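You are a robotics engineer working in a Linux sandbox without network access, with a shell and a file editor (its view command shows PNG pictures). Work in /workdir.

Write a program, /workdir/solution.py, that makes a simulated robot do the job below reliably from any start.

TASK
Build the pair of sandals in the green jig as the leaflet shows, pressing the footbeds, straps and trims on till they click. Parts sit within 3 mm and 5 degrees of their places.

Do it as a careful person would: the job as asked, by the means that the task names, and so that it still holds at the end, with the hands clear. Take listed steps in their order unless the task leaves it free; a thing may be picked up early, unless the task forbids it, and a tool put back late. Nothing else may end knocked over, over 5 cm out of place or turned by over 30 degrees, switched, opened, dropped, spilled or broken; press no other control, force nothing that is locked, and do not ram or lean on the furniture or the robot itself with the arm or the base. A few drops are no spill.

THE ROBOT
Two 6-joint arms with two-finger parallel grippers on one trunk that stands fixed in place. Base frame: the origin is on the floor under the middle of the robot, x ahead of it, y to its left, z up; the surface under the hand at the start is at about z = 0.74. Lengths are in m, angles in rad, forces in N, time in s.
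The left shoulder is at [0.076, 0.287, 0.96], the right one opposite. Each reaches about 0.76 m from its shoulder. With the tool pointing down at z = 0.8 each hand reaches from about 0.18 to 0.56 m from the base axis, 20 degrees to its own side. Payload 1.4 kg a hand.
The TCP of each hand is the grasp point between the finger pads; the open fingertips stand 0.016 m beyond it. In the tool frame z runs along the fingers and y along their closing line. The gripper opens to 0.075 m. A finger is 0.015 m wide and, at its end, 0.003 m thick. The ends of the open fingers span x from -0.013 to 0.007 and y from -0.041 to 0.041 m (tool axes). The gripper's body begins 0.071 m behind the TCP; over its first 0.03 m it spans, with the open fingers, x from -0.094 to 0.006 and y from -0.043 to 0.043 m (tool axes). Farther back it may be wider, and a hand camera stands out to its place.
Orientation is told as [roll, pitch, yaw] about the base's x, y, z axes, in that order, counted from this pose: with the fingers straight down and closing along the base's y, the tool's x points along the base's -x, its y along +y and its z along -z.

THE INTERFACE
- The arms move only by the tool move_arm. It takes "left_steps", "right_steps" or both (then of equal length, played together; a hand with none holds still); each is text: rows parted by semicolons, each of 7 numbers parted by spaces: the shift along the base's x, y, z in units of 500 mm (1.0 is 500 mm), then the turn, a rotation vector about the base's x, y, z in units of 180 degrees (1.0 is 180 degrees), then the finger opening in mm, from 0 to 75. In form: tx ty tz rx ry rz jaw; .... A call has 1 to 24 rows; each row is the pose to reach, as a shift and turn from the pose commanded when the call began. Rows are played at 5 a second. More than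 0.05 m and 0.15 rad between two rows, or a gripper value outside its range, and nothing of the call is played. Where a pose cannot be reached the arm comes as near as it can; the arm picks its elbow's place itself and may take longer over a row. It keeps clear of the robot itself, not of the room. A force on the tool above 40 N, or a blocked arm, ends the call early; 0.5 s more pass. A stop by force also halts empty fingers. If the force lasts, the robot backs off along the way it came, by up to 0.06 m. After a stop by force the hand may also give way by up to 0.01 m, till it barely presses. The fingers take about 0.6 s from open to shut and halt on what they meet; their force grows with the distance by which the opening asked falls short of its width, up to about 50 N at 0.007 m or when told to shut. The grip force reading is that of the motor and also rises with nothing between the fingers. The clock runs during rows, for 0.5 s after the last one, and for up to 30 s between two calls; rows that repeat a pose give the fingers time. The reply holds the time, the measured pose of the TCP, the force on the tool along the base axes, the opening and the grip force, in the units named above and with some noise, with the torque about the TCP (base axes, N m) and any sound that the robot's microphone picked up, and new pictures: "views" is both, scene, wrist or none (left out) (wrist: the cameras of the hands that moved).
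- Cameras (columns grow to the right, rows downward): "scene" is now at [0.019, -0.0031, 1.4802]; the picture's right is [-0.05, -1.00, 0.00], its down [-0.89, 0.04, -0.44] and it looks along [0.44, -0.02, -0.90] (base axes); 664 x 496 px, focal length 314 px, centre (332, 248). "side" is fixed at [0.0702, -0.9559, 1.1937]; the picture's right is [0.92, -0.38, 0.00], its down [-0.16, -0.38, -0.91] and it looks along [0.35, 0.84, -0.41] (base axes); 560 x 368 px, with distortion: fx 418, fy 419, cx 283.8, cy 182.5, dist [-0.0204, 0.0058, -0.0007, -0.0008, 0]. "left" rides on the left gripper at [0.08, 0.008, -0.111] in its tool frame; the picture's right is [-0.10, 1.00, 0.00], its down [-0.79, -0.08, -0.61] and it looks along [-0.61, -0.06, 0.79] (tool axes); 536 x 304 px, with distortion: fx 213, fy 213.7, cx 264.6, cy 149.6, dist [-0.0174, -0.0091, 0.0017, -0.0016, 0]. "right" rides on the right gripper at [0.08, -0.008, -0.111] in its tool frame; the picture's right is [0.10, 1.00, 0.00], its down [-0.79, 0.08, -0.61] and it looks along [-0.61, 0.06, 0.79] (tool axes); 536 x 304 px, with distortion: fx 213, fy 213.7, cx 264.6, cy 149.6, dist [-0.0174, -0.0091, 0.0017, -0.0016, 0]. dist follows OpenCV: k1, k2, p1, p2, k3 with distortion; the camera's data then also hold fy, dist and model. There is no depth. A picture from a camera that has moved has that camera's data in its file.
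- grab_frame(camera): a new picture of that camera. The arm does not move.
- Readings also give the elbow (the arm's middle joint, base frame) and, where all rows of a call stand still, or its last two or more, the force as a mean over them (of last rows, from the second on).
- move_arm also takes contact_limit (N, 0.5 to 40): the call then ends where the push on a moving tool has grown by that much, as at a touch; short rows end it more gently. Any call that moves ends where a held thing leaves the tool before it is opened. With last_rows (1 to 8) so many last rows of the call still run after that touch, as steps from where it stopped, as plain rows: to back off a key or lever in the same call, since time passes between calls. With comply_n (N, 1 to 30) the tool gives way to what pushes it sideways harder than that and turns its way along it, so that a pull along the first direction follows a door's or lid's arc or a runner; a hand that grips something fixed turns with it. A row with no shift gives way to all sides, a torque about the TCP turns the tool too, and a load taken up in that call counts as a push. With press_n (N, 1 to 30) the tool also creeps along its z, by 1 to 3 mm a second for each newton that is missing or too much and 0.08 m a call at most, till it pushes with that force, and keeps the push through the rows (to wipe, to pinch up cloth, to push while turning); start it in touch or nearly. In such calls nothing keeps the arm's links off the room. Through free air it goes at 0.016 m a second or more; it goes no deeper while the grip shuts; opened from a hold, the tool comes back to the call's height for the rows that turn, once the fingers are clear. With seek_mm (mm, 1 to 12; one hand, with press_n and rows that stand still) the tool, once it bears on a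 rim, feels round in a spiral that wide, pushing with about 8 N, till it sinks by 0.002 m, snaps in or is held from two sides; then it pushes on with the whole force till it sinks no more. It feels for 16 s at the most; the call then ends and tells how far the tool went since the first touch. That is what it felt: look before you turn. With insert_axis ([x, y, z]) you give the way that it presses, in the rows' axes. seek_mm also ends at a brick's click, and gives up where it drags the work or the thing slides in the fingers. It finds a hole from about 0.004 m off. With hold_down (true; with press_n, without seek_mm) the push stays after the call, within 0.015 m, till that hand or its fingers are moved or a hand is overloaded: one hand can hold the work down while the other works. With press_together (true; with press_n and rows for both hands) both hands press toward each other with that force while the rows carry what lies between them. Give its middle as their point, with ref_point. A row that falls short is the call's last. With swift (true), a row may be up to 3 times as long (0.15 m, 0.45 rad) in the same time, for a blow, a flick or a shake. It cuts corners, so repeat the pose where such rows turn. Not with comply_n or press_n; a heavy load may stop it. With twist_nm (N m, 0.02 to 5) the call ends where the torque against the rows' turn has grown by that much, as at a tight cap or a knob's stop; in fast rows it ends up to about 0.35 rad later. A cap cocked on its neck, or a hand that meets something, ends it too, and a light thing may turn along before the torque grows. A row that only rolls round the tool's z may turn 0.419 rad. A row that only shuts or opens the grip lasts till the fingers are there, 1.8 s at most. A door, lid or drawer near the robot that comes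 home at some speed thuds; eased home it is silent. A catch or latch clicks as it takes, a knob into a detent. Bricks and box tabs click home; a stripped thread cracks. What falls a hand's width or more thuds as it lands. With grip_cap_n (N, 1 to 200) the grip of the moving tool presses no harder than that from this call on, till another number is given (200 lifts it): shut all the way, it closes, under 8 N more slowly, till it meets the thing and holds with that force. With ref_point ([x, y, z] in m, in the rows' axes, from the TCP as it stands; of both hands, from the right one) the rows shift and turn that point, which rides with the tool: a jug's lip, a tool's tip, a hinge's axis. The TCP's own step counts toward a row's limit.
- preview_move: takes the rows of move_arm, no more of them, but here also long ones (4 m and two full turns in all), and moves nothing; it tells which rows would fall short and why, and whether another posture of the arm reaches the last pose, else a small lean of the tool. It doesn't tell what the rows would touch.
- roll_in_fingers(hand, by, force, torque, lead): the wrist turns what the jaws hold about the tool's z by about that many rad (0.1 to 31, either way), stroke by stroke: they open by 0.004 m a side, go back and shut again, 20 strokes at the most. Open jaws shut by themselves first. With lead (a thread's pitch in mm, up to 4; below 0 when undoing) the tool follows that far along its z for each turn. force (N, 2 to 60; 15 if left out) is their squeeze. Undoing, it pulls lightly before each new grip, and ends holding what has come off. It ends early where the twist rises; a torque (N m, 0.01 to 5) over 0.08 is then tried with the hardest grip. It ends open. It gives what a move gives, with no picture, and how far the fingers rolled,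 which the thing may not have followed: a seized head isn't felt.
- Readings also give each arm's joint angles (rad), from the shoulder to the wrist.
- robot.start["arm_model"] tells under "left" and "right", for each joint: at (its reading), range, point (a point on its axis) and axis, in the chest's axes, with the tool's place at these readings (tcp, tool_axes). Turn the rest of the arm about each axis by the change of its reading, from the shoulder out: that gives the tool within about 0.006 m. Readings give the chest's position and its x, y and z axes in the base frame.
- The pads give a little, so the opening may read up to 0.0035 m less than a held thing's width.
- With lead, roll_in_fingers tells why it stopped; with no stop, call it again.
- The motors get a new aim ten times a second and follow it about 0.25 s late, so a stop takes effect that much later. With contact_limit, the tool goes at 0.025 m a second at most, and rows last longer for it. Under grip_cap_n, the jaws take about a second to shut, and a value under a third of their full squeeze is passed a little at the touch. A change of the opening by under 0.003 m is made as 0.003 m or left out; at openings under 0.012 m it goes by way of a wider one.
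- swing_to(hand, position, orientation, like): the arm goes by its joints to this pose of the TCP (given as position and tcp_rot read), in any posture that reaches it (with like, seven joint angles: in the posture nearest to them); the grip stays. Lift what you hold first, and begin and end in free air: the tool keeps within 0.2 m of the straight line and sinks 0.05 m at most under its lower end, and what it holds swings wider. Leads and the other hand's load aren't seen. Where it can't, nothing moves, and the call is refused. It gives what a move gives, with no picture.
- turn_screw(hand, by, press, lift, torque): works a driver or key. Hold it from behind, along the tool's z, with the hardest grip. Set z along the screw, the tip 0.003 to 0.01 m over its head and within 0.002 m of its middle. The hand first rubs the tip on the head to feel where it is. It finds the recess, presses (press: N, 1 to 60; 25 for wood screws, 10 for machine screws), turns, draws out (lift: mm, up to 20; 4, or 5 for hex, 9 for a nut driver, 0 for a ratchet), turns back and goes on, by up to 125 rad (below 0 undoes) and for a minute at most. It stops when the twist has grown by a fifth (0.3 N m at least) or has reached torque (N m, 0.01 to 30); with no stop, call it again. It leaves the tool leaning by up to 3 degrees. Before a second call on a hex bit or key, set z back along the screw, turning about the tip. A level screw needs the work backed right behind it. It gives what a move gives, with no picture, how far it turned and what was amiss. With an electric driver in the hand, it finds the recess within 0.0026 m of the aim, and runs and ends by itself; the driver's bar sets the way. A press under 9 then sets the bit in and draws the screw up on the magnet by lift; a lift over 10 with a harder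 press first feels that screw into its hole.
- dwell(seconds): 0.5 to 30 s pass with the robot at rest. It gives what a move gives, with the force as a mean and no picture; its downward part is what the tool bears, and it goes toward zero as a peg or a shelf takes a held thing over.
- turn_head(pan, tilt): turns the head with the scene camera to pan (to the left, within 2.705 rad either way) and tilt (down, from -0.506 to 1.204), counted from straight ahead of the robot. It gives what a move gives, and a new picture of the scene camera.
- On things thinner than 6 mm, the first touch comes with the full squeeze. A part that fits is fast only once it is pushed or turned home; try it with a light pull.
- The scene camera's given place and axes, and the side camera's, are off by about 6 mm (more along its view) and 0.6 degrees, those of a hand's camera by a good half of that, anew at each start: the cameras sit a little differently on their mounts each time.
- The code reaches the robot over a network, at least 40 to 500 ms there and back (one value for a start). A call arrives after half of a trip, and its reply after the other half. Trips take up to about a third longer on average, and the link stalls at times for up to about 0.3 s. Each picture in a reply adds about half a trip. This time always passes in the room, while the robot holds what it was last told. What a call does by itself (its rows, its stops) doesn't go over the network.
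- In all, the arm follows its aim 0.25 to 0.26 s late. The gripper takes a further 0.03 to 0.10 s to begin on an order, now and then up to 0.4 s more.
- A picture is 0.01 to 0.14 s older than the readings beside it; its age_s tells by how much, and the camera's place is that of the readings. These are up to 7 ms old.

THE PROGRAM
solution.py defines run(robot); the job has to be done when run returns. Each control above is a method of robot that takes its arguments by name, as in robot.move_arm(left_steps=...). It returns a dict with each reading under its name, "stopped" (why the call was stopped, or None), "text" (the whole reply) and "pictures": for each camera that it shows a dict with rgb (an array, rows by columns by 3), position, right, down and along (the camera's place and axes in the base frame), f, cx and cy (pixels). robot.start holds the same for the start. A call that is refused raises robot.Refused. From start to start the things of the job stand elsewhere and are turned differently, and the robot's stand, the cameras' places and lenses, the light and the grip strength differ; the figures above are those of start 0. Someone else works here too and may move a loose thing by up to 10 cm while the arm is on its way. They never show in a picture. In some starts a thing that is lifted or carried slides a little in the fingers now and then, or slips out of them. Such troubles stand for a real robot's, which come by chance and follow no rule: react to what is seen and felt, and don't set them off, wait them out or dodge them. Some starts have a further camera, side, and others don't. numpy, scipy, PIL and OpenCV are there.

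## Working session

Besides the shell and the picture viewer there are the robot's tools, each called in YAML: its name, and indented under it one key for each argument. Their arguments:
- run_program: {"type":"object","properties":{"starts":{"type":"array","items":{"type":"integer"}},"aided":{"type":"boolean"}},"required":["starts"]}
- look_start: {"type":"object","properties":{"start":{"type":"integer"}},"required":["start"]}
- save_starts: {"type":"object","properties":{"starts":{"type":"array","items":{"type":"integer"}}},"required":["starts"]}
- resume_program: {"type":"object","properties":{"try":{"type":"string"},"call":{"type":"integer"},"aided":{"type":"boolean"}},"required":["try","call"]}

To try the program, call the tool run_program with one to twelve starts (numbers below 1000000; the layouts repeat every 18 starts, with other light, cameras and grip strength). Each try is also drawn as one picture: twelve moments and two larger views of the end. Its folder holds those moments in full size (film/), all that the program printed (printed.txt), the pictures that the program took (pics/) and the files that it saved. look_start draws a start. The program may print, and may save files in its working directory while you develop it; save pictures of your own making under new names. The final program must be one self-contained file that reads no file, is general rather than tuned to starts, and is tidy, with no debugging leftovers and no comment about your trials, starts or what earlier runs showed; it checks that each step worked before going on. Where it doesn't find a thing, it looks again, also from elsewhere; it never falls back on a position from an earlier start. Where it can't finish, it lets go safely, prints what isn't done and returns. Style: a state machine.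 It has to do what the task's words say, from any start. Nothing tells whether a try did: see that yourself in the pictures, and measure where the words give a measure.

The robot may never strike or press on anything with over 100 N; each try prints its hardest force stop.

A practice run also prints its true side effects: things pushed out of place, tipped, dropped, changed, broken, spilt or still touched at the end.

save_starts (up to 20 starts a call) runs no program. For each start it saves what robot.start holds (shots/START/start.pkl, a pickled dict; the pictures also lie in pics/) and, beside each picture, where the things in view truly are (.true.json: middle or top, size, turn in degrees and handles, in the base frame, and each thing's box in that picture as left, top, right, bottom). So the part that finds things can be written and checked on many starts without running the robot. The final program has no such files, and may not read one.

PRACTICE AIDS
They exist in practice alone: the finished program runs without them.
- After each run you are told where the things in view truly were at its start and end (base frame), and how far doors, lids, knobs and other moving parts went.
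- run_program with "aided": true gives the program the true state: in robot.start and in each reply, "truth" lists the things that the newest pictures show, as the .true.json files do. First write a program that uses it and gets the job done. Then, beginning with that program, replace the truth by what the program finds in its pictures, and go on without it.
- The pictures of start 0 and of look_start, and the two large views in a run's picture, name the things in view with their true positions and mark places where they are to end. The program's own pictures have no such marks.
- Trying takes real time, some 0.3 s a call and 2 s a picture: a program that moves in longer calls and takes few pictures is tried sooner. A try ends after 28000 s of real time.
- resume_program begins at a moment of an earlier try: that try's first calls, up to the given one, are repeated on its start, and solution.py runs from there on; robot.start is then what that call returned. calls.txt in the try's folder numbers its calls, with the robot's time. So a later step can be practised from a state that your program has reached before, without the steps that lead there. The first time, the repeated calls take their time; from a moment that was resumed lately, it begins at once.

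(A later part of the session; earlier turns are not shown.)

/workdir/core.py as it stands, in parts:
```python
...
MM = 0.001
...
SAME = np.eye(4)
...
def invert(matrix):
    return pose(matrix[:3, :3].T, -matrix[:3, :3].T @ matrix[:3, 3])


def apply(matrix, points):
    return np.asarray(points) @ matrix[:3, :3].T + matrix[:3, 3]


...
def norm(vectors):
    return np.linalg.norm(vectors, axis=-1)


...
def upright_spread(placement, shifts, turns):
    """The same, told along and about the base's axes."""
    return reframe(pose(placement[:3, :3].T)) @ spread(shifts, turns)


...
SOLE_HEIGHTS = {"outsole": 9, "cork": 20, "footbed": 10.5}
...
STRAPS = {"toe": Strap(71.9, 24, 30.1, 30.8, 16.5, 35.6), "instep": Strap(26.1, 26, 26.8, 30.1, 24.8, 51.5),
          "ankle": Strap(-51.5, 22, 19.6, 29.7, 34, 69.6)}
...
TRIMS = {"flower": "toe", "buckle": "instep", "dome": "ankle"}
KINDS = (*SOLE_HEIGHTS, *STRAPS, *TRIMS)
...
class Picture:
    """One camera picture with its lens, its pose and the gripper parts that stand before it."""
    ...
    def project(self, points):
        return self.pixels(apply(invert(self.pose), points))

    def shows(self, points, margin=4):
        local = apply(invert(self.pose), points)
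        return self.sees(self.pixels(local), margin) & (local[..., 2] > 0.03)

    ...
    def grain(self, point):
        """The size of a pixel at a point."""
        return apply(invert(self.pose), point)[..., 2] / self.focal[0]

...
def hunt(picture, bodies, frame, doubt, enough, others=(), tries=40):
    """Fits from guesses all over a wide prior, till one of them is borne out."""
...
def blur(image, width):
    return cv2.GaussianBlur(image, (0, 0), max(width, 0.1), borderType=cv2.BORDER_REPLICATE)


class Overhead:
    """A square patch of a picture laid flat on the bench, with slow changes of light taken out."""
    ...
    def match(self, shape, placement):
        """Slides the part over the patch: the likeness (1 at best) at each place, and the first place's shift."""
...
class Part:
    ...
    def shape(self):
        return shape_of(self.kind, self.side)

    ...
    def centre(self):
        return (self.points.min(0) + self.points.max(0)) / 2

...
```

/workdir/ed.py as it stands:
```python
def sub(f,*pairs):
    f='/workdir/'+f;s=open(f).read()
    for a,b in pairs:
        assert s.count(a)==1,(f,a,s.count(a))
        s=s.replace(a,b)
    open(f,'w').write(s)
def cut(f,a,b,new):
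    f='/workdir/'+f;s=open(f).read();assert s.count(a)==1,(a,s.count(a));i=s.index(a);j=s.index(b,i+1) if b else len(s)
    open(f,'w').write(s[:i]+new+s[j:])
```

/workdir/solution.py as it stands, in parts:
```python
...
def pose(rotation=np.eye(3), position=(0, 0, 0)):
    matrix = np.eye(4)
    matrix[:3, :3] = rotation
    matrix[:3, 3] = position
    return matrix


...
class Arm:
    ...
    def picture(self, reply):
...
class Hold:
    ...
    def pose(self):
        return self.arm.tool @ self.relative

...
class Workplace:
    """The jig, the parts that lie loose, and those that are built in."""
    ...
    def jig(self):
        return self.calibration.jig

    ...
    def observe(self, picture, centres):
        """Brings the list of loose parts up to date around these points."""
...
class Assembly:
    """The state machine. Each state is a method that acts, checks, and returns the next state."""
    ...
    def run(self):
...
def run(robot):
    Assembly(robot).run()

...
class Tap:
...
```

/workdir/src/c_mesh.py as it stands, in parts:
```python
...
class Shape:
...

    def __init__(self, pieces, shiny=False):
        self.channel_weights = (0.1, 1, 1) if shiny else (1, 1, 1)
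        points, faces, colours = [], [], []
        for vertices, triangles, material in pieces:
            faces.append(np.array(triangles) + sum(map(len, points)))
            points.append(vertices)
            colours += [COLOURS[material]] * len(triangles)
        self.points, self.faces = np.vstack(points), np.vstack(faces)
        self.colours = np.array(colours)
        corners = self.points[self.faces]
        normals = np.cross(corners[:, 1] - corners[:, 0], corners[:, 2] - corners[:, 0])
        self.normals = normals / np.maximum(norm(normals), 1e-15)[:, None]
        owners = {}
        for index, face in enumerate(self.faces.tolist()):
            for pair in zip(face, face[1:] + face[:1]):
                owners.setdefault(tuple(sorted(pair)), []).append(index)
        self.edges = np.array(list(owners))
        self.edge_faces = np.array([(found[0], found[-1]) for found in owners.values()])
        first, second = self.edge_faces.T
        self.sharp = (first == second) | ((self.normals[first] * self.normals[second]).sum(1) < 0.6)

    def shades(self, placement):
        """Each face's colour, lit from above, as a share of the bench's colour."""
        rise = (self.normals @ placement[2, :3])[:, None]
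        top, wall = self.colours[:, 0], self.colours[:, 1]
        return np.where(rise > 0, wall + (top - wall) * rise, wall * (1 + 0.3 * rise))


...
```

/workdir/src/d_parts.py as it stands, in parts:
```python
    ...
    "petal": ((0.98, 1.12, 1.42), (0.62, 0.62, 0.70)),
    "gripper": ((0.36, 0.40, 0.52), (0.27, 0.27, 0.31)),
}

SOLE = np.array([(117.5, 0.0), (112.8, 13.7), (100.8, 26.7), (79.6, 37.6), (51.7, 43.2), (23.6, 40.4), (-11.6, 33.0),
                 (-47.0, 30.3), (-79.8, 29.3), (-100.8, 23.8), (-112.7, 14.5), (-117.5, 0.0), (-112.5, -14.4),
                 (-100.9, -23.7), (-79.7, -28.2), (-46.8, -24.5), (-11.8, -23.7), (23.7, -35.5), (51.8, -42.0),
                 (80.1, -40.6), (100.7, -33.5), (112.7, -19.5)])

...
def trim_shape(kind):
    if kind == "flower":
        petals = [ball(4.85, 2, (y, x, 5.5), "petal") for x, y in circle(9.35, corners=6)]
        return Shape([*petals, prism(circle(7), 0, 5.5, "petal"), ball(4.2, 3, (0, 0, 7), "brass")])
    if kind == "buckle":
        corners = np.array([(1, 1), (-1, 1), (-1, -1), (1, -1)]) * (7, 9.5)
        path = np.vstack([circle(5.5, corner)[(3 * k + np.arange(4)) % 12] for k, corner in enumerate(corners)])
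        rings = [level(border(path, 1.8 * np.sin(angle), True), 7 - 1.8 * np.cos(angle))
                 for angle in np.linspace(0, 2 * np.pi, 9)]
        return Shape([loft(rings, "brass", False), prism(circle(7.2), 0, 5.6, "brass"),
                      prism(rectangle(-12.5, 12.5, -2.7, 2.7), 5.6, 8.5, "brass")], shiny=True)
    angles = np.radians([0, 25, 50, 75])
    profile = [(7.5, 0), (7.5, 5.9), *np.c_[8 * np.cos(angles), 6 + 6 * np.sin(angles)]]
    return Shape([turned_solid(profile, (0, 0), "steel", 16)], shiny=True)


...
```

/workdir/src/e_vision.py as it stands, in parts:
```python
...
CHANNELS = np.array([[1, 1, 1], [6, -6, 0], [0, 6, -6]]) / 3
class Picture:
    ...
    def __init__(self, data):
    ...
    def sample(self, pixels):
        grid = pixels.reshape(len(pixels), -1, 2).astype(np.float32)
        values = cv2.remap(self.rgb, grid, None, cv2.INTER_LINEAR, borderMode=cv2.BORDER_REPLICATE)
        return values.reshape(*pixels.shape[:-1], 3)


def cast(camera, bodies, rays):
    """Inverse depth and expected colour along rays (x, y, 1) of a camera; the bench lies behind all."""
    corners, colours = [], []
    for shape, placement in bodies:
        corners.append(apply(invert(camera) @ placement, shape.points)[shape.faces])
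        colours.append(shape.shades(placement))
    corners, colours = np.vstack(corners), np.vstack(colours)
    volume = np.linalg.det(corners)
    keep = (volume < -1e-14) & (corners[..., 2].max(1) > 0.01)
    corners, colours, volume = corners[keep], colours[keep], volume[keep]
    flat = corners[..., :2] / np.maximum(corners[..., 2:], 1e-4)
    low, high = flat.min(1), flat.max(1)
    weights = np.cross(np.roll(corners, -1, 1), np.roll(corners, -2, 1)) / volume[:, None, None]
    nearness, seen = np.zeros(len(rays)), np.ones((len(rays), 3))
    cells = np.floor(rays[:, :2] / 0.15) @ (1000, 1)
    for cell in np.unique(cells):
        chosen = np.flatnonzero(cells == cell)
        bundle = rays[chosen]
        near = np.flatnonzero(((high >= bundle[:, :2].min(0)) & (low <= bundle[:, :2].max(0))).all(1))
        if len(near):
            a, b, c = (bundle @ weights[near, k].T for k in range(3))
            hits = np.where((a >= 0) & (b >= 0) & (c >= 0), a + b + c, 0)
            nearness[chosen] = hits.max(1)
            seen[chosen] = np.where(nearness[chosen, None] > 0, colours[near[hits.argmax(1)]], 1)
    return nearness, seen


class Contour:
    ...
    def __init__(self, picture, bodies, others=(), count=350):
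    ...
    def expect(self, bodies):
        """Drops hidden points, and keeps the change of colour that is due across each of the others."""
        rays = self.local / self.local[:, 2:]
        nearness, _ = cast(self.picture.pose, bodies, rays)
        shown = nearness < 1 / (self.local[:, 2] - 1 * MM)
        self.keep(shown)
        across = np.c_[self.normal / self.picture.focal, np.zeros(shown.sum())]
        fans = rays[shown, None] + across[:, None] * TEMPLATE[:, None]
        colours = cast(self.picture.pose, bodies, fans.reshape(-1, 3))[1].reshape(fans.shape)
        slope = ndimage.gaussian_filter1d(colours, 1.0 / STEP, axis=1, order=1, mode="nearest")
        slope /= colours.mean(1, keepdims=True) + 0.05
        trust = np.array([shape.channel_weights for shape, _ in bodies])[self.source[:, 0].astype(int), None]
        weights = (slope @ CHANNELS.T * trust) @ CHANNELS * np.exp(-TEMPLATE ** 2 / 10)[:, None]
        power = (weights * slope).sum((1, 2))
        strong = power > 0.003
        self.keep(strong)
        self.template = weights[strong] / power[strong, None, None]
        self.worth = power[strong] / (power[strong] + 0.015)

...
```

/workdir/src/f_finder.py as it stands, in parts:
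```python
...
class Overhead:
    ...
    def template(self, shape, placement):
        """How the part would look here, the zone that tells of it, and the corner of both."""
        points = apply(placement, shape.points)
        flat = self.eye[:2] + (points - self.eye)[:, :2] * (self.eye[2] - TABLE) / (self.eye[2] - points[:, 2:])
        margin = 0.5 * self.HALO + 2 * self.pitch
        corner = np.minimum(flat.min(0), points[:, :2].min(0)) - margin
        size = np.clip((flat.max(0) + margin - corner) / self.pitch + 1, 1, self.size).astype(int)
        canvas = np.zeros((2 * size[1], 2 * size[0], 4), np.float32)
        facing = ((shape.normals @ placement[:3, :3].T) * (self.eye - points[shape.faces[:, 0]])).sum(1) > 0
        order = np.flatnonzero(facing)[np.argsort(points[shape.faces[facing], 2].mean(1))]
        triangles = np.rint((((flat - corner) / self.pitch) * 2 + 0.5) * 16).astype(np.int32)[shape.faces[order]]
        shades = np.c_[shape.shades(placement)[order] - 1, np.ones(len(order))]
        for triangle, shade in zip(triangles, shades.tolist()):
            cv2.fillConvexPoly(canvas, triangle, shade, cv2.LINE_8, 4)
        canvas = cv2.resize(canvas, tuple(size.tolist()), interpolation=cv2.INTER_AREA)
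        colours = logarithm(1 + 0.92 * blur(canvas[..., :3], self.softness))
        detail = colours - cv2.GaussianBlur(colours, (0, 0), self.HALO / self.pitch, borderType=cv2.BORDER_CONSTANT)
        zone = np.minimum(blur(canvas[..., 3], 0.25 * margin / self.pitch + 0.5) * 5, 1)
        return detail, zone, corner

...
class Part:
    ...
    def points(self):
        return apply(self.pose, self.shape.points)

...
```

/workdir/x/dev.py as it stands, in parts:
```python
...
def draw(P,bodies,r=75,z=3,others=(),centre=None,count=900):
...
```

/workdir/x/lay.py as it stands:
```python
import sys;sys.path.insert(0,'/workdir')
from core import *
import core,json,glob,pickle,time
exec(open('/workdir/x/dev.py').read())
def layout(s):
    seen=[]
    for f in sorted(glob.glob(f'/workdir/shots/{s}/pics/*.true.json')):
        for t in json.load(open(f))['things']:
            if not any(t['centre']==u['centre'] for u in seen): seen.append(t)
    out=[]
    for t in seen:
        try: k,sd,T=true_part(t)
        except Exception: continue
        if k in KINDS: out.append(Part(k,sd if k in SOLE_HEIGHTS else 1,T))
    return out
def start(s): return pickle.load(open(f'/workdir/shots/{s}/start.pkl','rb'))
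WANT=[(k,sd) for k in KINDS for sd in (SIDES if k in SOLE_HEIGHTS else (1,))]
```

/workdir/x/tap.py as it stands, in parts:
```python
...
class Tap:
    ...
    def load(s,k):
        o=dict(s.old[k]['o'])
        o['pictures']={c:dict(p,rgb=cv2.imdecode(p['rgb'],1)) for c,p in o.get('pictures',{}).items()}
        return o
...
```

```bash
cd /workdir && cat mont.py; cat x/d4.py; ls shots/3/pics; python3 -c "
import json
for t in json.load(open('shots/3/pics/000_scene.true.json'))['things']: print({k:v for k,v in t.items() if k not in ('box',)})
"
```

```text
import sys,glob
from PIL import Image,ImageDraw
def mont(files,dst,cols=3,scale=1.0,rot=True,box=None):
    ims=[]
    for f in files:
        im=Image.open(f).convert('RGB')
        if box: im=im.crop(box)
        if rot and ('left' in f or 'right' in f): im=im.rotate(180)
        if scale!=1: im=im.resize((int(im.width*scale),int(im.height*scale)),Image.LANCZOS)
        ImageDraw.Draw(im).text((3,3),f.split('/')[-1],fill=(255,255,0));ims.append(im)
    w=max(i.width for i in ims);h=max(i.height for i in ims)
    W=Image.new('RGB',(w*min(cols,len(ims)),h*((len(ims)+cols-1)//cols)))
    for i,im in enumerate(ims): W.paste(im,(w*(i%cols),h*(i//cols)))
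    W.save(dst)
if __name__=='__main__':
    mont(sys.argv[4:],sys.argv[1],int(sys.argv[2]),float(sys.argv[3]))
from lay import *
D={**pickle.load(open('/tmp/da.pkl','rb')),**pickle.load(open('/tmp/db.pkl','rb'))}
T={k:[] for k in KINDS};F={k:[] for k in KINDS};Wr={k:[] for k in KINDS}
for s,ds in D.items():
    tr=layout(s%18)
    for d in ds:
        p=Part(d['kind'],d['side'],d['pose']);row=(d['likeness'],d['support'],d['first'],s,*p.centre[:2])
        m=[t for t in tr if norm((t.centre-p.centre)[:2])<.025]
        ok=False
        if m and m[0].kind==p.kind and m[0].side==p.side:
            n=SYMMETRY[p.kind];ok=min(norm(to_vector(invert(m[0].pose@turn(z=2*np.pi*k/n))@p.pose)[3:]) for k in range(n))<.3
        (T if ok else Wr if any(t.overlaps(p) for t in tr) else F)[p.kind].append(row)
im=np.full((3*330,3*330,3),255,np.uint8)
for i,k in enumerate(KINDS):
    ox,oy=i%3*330+10,i//3*330+320
    cv2.rectangle(im,(ox,oy),(ox+300,oy-300),(0,0,0));cv2.putText(im,k+' %d'%len(T[k]),(ox+5,oy-280),0,.6,(0,0,0))
    for g in range(1,10): cv2.line(im,(ox+30*g,oy),(ox+30*g,oy-4),(0,0,0));cv2.line(im,(ox,oy-30*g),(ox+4,oy-30*g),(0,0,0))
    for R,c in((F,(0,0,255)),(Wr,(255,120,0)),(T,(0,160,0))):
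        for r in R[k]: cv2.circle(im,(int(ox+300*r[0]),int(oy-300*r[1])),2,c,-1)
cv2.imwrite('/workdir/v/a.png',im)
000_left.json
000_left.png
000_left.true.json
000_right.json
000_right.png
000_right.true.json
000_scene.json
000_scene.png
000_scene.true.json
000_side.json
000_side.png
000_side.true.json
{'name': 'left outsole', 'centre': [0.447, 0.193, 0.757], 'size': [0.086, 0.235, 0.035], 'yaw': -79.0, 'tilt': 0, 'foot_top_z': [0.74, 0.775]}
{'name': 'left cork platform', 'centre': [0.468, -0.3, 0.75], 'size': [0.086, 0.235, 0.02], 'yaw': -90.0, 'tilt': 0, 'foot_top_z': [0.74, 0.76]}
{'name': 'right outsole', 'centre': [0.457, -0.181, 0.757], 'size': [0.086, 0.235, 0.035], 'yaw': -88.0, 'tilt': 0, 'foot_top_z': [0.74, 0.775]}
{'name': 'right cork platform', 'centre': [0.52, 0.337, 0.75], 'size': [0.086, 0.235, 0.02], 'yaw': -86.0, 'tilt': 0, 'foot_top_z': [0.74, 0.76]}
{'name': 'left footbed', 'centre': [0.567, 0.485, 0.745], 'size': [0.086, 0.235, 0.011], 'yaw': -76.0, 'tilt': 0, 'foot_top_z': [0.74, 0.751]}
{'name': 'toe strap', 'centre': [0.269, 0.359, 0.752], 'size': [0.065, 0.024, 0.042], 'yaw': -57.0, 'tilt': 90, 'foot_top_z': [0.74, 0.764]}
{'name': 'leather flower', 'centre': [0.353, 0.355, 0.745], 'size': [0.027, 0.027, 0.01], 'yaw': 125.0, 'tilt': 0, 'foot_top_z': [0.74, 0.749]}
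{'name': 'instep strap', 'centre': [0.295, 0.244, 0.769], 'size': [0.063, 0.026, 0.058], 'yaw': -90.0, 'tilt': 0, 'foot_top_z': [0.74, 0.798]}
{'name': 'dress buckle', 'centre': [0.251, 0.257, 0.744], 'size': [0.034, 0.029, 0.009], 'yaw': 88.0, 'tilt': 0, 'foot_top_z': [0.74, 0.749]}
{'name': 'ankle strap', 'centre': [0.262, 0.515, 0.751], 'size': [0.062, 0.022, 0.076], 'yaw': -52.0, 'tilt': 90, 'foot_top_z': [0.74, 0.762]}
{'name': 'dome stud', 'centre': [0.278, 0.043, 0.746], 'size': [0.016, 0.016, 0.012], 'yaw': -61.0, 'tilt': 0, 'foot_top_z': [0.74, 0.752]}
{'name': 'right footbed', 'centre': [0.567, -0.418, 0.745], 'size': [0.086, 0.235, 0.011], 'yaw': -97.0, 'tilt': 0, 'foot_top_z': [0.74, 0.751]}
{'name': 'toe strap', 'centre': [0.269, -0.173, 0.752], 'size': [0.065, 0.024, 0.042], 'yaw': -64.0, 'tilt': 90, 'foot_top_z': [0.74, 0.764]}
{'name': 'leather flower', 'centre': [0.313, -0.363, 0.745], 'size': [0.027, 0.027, 0.01], 'yaw': 131.0, 'tilt': 0, 'foot_top_z': [0.74, 0.749]}
{'name': 'instep strap', 'centre': [0.375, -0.522, 0.753], 'size': [0.063, 0.026, 0.058], 'yaw': 178.0, 'tilt': 90, 'foot_top_z': [0.74, 0.766]}
{'name': 'dress buckle', 'centre': [0.267, 0.148, 0.744], 'size': [0.034, 0.029, 0.009], 'yaw': -23.0, 'tilt': 0, 'foot_top_z': [0.74, 0.749]}
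```

```bash
cd /workdir && cat > x/r1.py <<'EOF'
# replays a run's log with the run's own solution.py, dumps the pictures that observe() got
import sys,os,pickle,importlib.util
folder=os.path.abspath(sys.argv[1]);upto=int(sys.argv[2]) if len(sys.argv)>2 else None
spec=importlib.util.spec_from_file_location('sol',folder+'/solution.py');S=importlib.util.module_from_spec(spec);sys.modules['sol']=S;spec.loader.exec_module(S)
tap=S.Tap(None,folder,upto);job=S.Assembly(tap)
out=[];plain=S.Workplace.observe
def obs(self,picture,centres,*a,**k):
    out.append(dict(call=len(tap.log)-1,rgb=picture.rgb.astype('uint8'),pose=picture.pose.copy(),focal=picture.focal,centre=picture.centre,lens=picture.lens,blocked=picture.blocked.copy(),centres=centres,jig=self.jig.copy(),truth=tap.log[-1]['o'].get('truth')))
    return plain(self,picture,centres,*a,**k)
S.Workplace.observe=obs
try: job.run()
except SystemExit as e: print(e)
pickle.dump(out,open(folder+'/obs.pkl','wb'));print(len(out))
EOF
export OMP_NUM_THREADS=1; time python3 x/r1.py runs/022_start3 180
```

```text
Setback: the cork is not where it was seen
Setback: the cork is not where it was seen
Setback: the cork is not where it was seen
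log ends
45
real	4m44.116s
user	4m40.503s
sys	0m0.235s
```

```bash
cd /workdir && cat >> x/lay.py <<'EOF'
def obs(folder):
    out=[]
    for d in pickle.load(open('/workdir/runs/%s/obs.pkl'%folder,'rb')):
        P=Picture.__new__(Picture);P.rgb=d['rgb'].astype(np.float32);P.size=np.array(P.rgb.shape[1::-1])
        for k in('pose','focal','centre','lens','blocked','call','centres','jig','truth'): setattr(P,k,d[k])
        out.append(P)
    return out
def sheet(ims,cols,dst='/workdir/v/a.png'):
    h=max(i.shape[0] for i in ims);w=max(i.shape[1] for i in ims)
    W=np.zeros((h*((len(ims)+cols-1)//cols),w*min(cols,len(ims)),3),np.uint8)
    for k,i in enumerate(ims): W[k//cols*h:k//cols*h+i.shape[0],k%cols*w:k%cols*w+i.shape[1]]=i
    cv2.imwrite(dst,W[...,::-1])
def label(im,t):
    im=np.ascontiguousarray(im);cv2.putText(im,t,(3,13),0,.42,(0,0,0),3);cv2.putText(im,t,(3,13),0,.42,(255,255,0),1);return im
EOF
cat > x/r2.py <<'EOF'
from lay import *
O=obs('022_start3');print([P.call for P in O])
L=layout(3)
ims=[]
for P in O:
    if P.call in (113,146,39,41,43,46,48,50,53):
        ims.append(label(draw(P,[(p.shape,p.pose) for p in L],(268,152),1,centre=P.centre,count=1500),str(P.call)))
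sheet(ims,3)
EOF
cd x; export OMP_NUM_THREADS=1; python3 r2.py
```

```text
[5, 37, 39, 41, 43, 46, 48, 50, 53, 55, 58, 60, 62, 65, 67, 91, 113, 115, 118, 121, 124, 126, 129, 131, 133, 135, 137, 141, 143, 146, 148, 150, 152, 154, 157, 159, 162, 164, 166, 168, 171, 173, 175, 177, 179]
```

View /workdir/v/a.png

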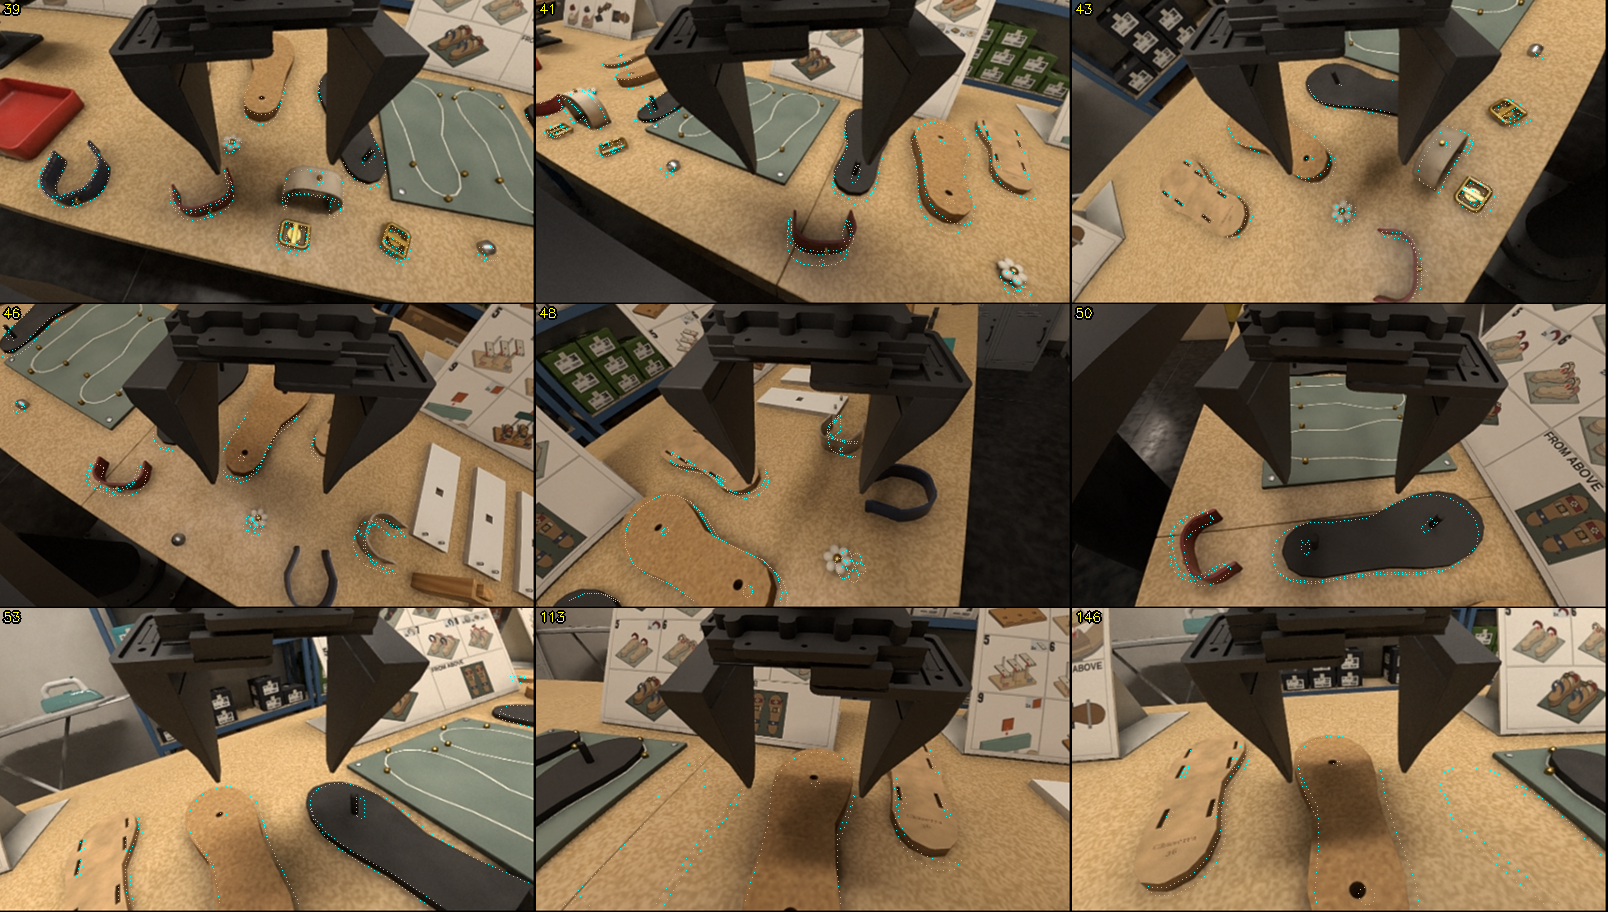

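```bash
cd /workdir && cat > x/r3.py <<'EOF'
from lay import *
O=obs('022_start3');L=layout(3)
ims={k:[] for k in KINDS}
for P in O[2:]:
    for p in L:
        if p.kind=='outsole' and P.call>66: continue
        if P.shows(p.points).mean()<0.5 or P.grain(p.centre)>2.2*MM: continue
        f=hunt(P,[(p.shape,SAME)],p.pose,upright_spread(p.pose,(5,5,.1),(.1,.1,2)),0.85,tries=6)
        q=Part(p.kind,p.side,f.pose)
        size, pitch = (144, 2 * MM) if p.kind in SOLE_HEIGHTS else (100, 1.5 * MM)
        lk,first=Overhead(P,q.centre[:2],size,pitch).match(q.shape,q.pose)
        c,r=np.maximum(np.rint(-first/pitch).astype(int)-1,0);l=lk[r:r+3,c:c+3].max(initial=0)
        z=min(4,P.grain(p.centre)/(0.35*MM)) if p.kind in TRIMS else P.grain(p.centre)/(0.7*MM) if p.kind in STRAPS else P.grain(p.centre)/(1.6*MM)
        ims[p.kind].append(label(draw(P,[(q.shape,q.pose)],65/z,z,count=60),'%d l%.0f s%.0f'%(P.call,l*100,f.support*100)))
sheet([i for k in ('dome','buckle','flower') for i in ims[k][:24]],12)
sheet([i for k in ('instep','ankle','toe','cork') for i in ims[k][:24]],12,'/workdir/v/b.png')
EOF
cd x; export OMP_NUM_THREADS=1; time python3 r3.py
```

```text
real	0m25.495s
user	0m24.168s
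sys	0m1.201s
```

View /workdir/v/a.png

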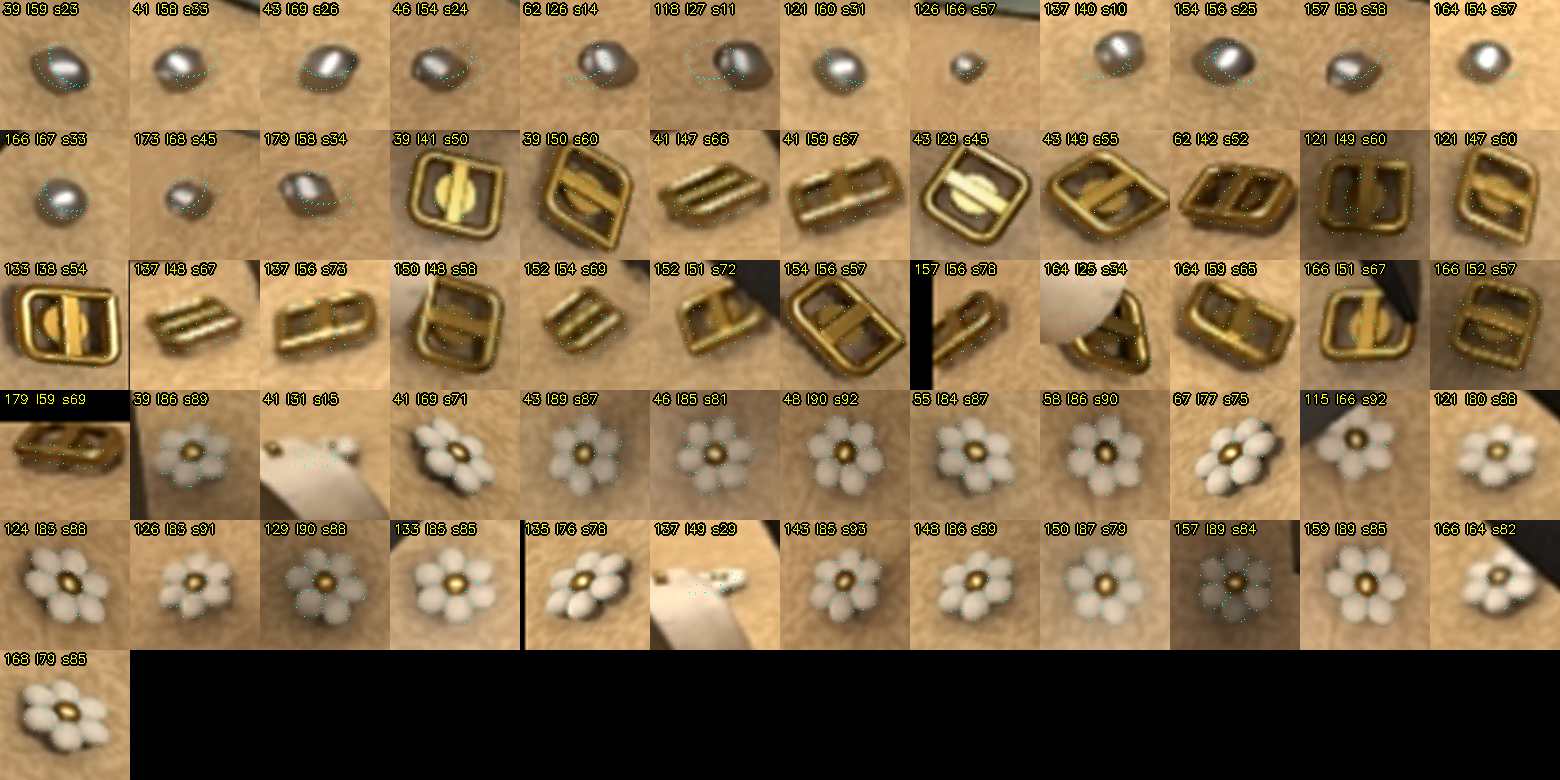

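View /workdir/v/b.png

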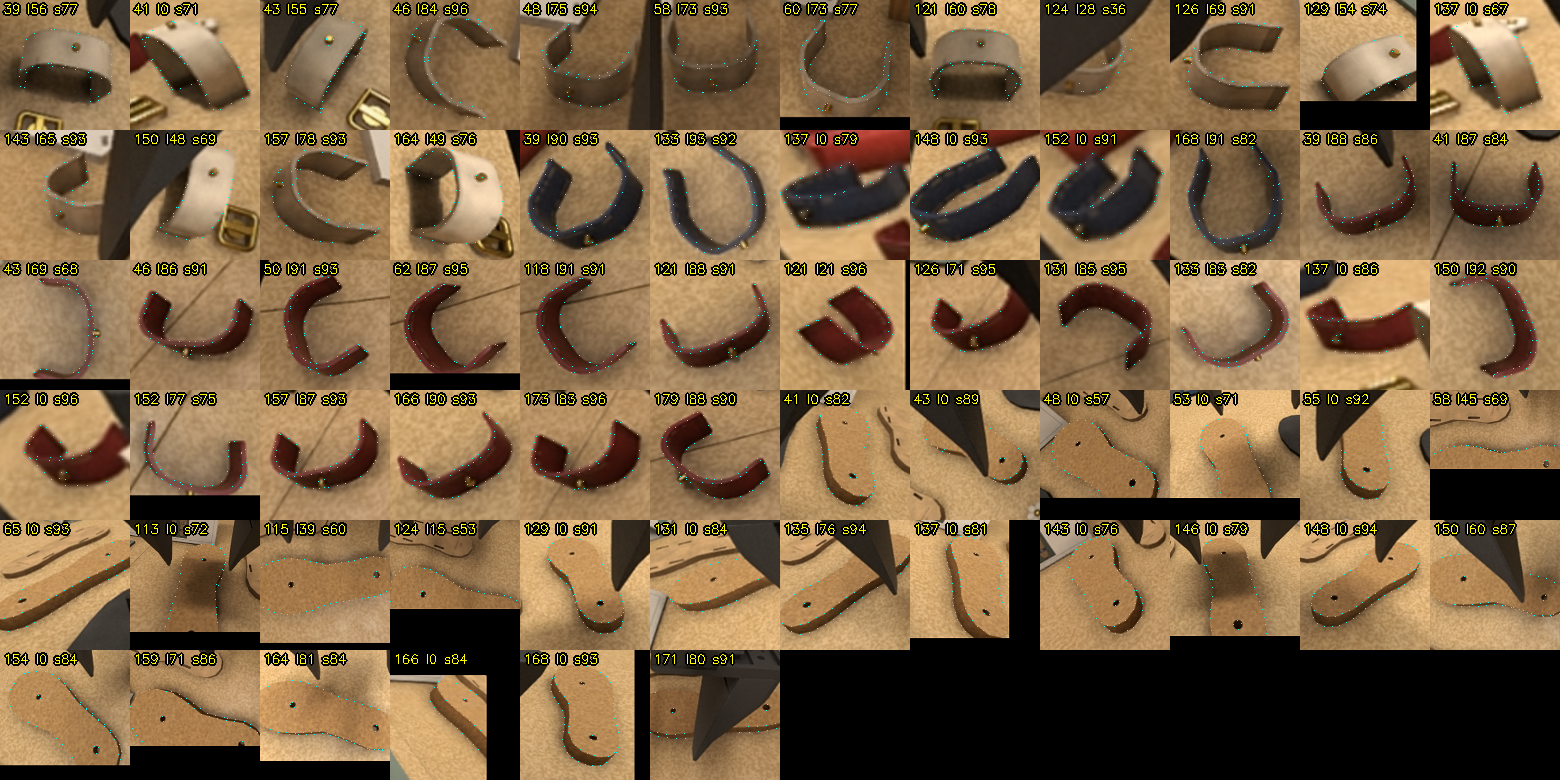

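```bash
cd /workdir && cat > x/r4.py <<'EOF'
from lay import *
O=obs('022_start3');L=layout(3)
ims=[]
for P in O[2:]:
    for p in L:
        if p.kind!='dome': continue
        if P.shows(p.points).mean()<0.9 or P.grain(p.centre)>1.35*MM: continue
        u=P.project(p.centre);x,y=np.rint(u).astype(int)
        y0,x0=max(y-22,0),max(x-22,0)
        c=P.rgb[y0:y+22,x0:x+22];b=np.median(c.reshape(-1,3),0)
        d=blur(np.log(c[...,2]/b[2])-np.log(c[...,0]/b[0]),2);yy,xx=np.unravel_index(d.argmax(),d.shape)
        v=p.centre-P.pose[:3,3];el=np.degrees(np.arcsin(-v[2]/norm(v)))
        ims.append(label(draw(P,[(p.shape,p.pose)],15,10,centre=np.array([x0+xx,y0+yy]),count=1),'%d el %.0f g %.2f'%(P.call,el,P.grain(p.centre)*1000)))
        if P.call in(62,154,39): 
            np.set_printoptions(precision=2);print(P.call,b);print((P.rgb[y0+yy,x0+xx-12:x0+xx+13]/b).T)
sheet(ims,5)
EOF
cd x; export OMP_NUM_THREADS=1; time python3 r4.py
```

```text
39 [178. 144.  98.]
[[1.   1.02 1.07 1.07 0.88 0.56 0.44 0.6  1.01 1.27 1.31 1.31 1.31 1.31 1.31 1.3  1.17 0.87 0.62 0.58 0.59 0.57 0.54 0.58 0.8 ]
 [1.   1.03 1.1  1.09 0.9  0.55 0.45 0.69 1.21 1.54 1.6  1.6  1.6  1.6  1.6  1.56 1.39 0.97 0.63 0.56 0.57 0.53 0.5  0.54 0.79]
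 [0.99 1.03 1.13 1.16 0.96 0.55 0.51 0.92 1.71 2.21 2.31 2.34 2.33 2.33 2.31 2.23 1.93 1.26 0.7  0.56 0.56 0.53 0.46 0.48 0.8 ]]
62 [188. 148. 100.]
[[0.88 0.91 0.89 0.76 0.63 0.57 0.51 0.52 0.59 0.74 1.   1.2  1.22 1.2  0.97 0.69 0.86 0.87 0.56 0.47 0.78 0.97 1.02 1.01 0.94]
 [0.87 0.92 0.9  0.75 0.6  0.56 0.53 0.57 0.66 0.86 1.21 1.46 1.5  1.47 1.17 0.8  1.01 1.01 0.61 0.44 0.78 0.99 1.03 1.01 0.93]
 [0.85 0.92 0.92 0.73 0.56 0.55 0.59 0.7  0.87 1.17 1.68 2.09 2.16 2.12 1.64 1.07 1.37 1.35 0.72 0.39 0.79 1.04 1.06 1.01 0.89]]
154 [186. 149. 101.]
[[1.   1.01 0.99 0.82 0.49 0.39 0.41 0.47 0.64 0.95 1.3  1.37 1.37 1.31 1.07 0.81 0.67 0.61 0.59 0.6  0.6  0.58 0.59 0.67 0.82]
 [1.01 1.03 1.01 0.85 0.48 0.38 0.44 0.53 0.74 1.14 1.58 1.71 1.71 1.6  1.29 0.95 0.77 0.66 0.61 0.6  0.58 0.54 0.55 0.65 0.82]
 [1.01 1.06 1.08 0.91 0.5  0.43 0.53 0.69 1.02 1.6  2.27 2.51 2.5  2.32 1.82 1.31 1.   0.82 0.69 0.6  0.56 0.5  0.49 0.6  0.81]]
real	0m0.813s
user	0m0.616s
sys	0m0.148s
```

View /workdir/v/a.png

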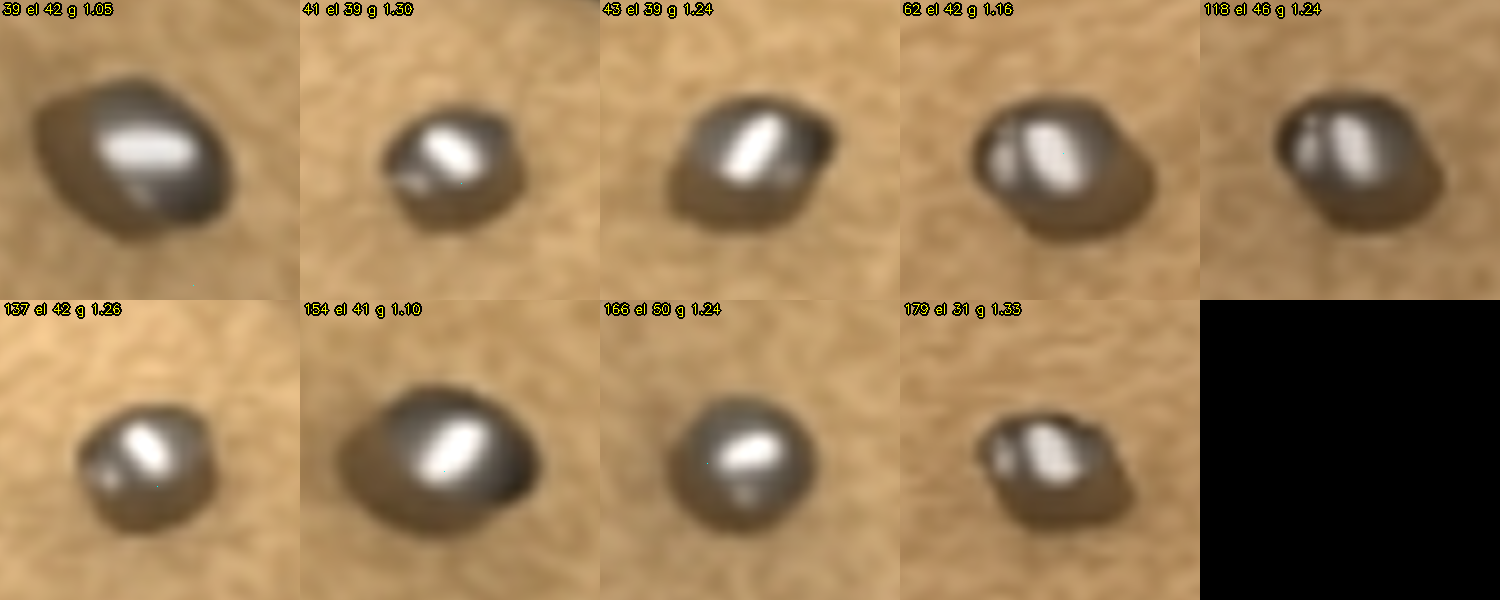

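```bash
cd /workdir && python3 - <<'EOF'
from ed import *
sub('src/c_mesh.py',
('''    def __init__(self, pieces, shiny=False):
        self.channel_weights = (0.1, 1, 1) if shiny else (1, 1, 1)
''','''    def __init__(self, pieces, metal=None):
        self.metal = metal
'''),
('''    def shades(self, placement):
        """Each face's colour, lit from above, as a share of the bench's colour."""
''','''    def shades(self, placement, eye):
        """Each face's colour, lit from above, as a share of the bench's colour; a metal mirrors the room."""
        if self.metal:
            normals, sight = self.normals @ placement[:3, :3].T, placement[:3, 3] - eye
            rise = (sight[2] - 2 * (normals @ sight) * normals[:, 2]) / norm(sight)
            return np.transpose([np.interp(rise, MIRROR_RISES, channel) for channel in zip(*MIRRORS[self.metal])])
'''))
sub('src/d_parts.py',
('''    "gripper": ((0.36, 0.40, 0.52), (0.27, 0.27, 0.31)),
}
''','''    "gripper": ((0.36, 0.40, 0.52), (0.27, 0.27, 0.31)),
}
# What a metal shows, by how steeply the mirrored line of sight rises: bench, bench, walls, ceiling, lamp.
MIRROR_RISES = (-0.1, 0.15, 0.6, 0.8, 0.97)
MIRRORS = {"steel": ((0.58, 0.56, 0.52), (0.45, 0.48, 0.55), (0.5, 0.56, 0.7), (0.65, 0.75, 1.0), (1.3, 1.55, 2.2)),
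           "brass": ((0.55, 0.45, 0.25), (0.6, 0.5, 0.25), (0.7, 0.62, 0.3), (0.9, 0.85, 0.5), (1.3, 1.4, 1.2))}
'''),
('''5.6, 8.5, "brass")], shiny=True)''','''5.6, 8.5, "brass")], "brass")'''),
('''    angles = np.radians([0, 25, 50, 75])''','''    angles = np.radians([0, 15, 30, 45, 60, 72, 84])'''),
('''"steel", 16)], shiny=True)''','''"steel", 16)], "steel")'''))
sub('src/e_vision.py',
('shape.shades(placement))','shape.shades(placement, camera[:3, 3]))'),
('''        trust = np.array([shape.channel_weights for shape, _ in bodies])[self.source[:, 0].astype(int), None]
        weights = (slope @ CHANNELS.T * trust) @ CHANNELS * np.exp''','''        weights = slope @ CHANNELS.T @ CHANNELS * np.exp'''))
sub('src/f_finder.py',('shape.shades(placement)[order]','shape.shades(placement, self.eye)[order]'))
EOF
python3 build.py; cat > x/r5.py <<'EOF'
from lay import *
O=obs('022_start3');L=layout(3)
np.set_printoptions(precision=2)
ims=[]
for kind in('dome','buckle'):
  R=[];C=[];n=0
  for P in O[2:]:
    for p in L:
        if p.kind!=kind or P.shows(p.points).mean()<0.99 or P.grain(p.centre)>1.35*MM: continue
        f=hunt(P,[(p.shape,SAME)],p.pose,upright_spread(p.pose,(6,6,.1),(.1,.1,2)),0.85,tries=10)
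        z=P.grain(p.centre)/(0.2*MM) if kind=='dome' else P.grain(p.centre)/(0.3*MM)
        n+=1
        if n<17: ims.append(label(draw(P,[(p.shape,f.pose)],85/z,z,count=100),'%d s%.0f'%(P.call,f.support*100)))
        u=P.project(p.centre);x,y=np.rint(u).astype(int);b=np.median(P.rgb[max(y-30,0):y+30,max(x-30,0):x+30].reshape(-1,3),0)
        sh=p.shape;pts=apply(f.pose,sh.points[sh.faces].mean(1));loc=apply(invert(P.pose),pts)
        near,_=cast(P.pose,[(sh,f.pose)],loc/loc[:,2:]);N=sh.normals@f.pose[:3,:3].T;v=pts-P.pose[:3,3];v/=norm(v)[:,None]
        ok=(near<1/(loc[:,2]-.2*MM))&((N*v).sum(1)<-.3)
        R.append((v-2*(v*N).sum(1)[:,None]*N)[ok,2]);C.append(P.sample(P.project(pts[ok])[:,None])[:,0]/b)
  R=np.concatenate(R);C=np.vstack(C);E=[-1,-.6,-.3,0,.2,.4,.6,.7,.8,.9,.95,1.01]
  for a,b in zip(E,E[1:]):
    m=(R>=a)&(R<b)
    if m.any(): print(kind,a,b,m.sum(),np.median(C[m],0),C[m].std(0))
sheet(ims,9)
EOF
cd x; export OMP_NUM_THREADS=1; time python3 r5.py
```

```text
dome -1 -0.6 86 [0.54 0.51 0.47] [0.03 0.04 0.05]
dome -0.6 -0.3 118 [0.56 0.55 0.56] [0.06 0.06 0.08]
dome -0.3 0 96 [0.56 0.57 0.61] [0.06 0.07 0.09]
dome 0 0.2 148 [0.58 0.6  0.67] [0.09 0.1  0.13]
dome 0.2 0.4 162 [0.57 0.6  0.7 ] [0.11 0.14 0.2 ]
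dome 0.4 0.6 197 [0.61 0.68 0.86] [0.11 0.14 0.2 ]
dome 0.6 0.7 171 [0.78 0.9  1.18] [0.14 0.18 0.27]
dome 0.7 0.8 118 [0.91 1.07 1.47] [0.2  0.25 0.37]
dome 0.8 0.9 100 [1.   1.2  1.69] [0.21 0.26 0.39]
dome 0.9 0.95 42 [1.14 1.38 1.94] [0.19 0.24 0.36]
dome 0.95 1.01 48 [1.22 1.49 2.13] [0.1  0.13 0.21]
buckle -1 -0.6 150 [0.6  0.54 0.37] [0.22 0.25 0.26]
buckle -0.6 -0.3 189 [0.67 0.61 0.42] [0.16 0.2  0.27]
buckle -0.3 0 133 [0.63 0.57 0.39] [0.21 0.26 0.33]
buckle 0 0.2 111 [0.78 0.75 0.62] [0.25 0.29 0.37]
buckle 0.2 0.4 134 [0.75 0.7  0.5 ] [0.19 0.23 0.29]
buckle 0.4 0.6 136 [0.76 0.7  0.48] [0.23 0.27 0.34]
buckle 0.6 0.7 95 [0.67 0.61 0.38] [0.2  0.23 0.28]
buckle 0.7 0.8 85 [0.76 0.71 0.46] [0.19 0.23 0.3 ]
buckle 0.8 0.9 127 [0.72 0.67 0.44] [0.19 0.22 0.26]
buckle 0.9 0.95 83 [0.8  0.77 0.57] [0.27 0.34 0.42]
buckle 0.95 1.01 67 [0.92 0.93 0.78] [0.26 0.31 0.34]
real	0m7.462s
user	0m6.440s
sys	0m0.776s
```

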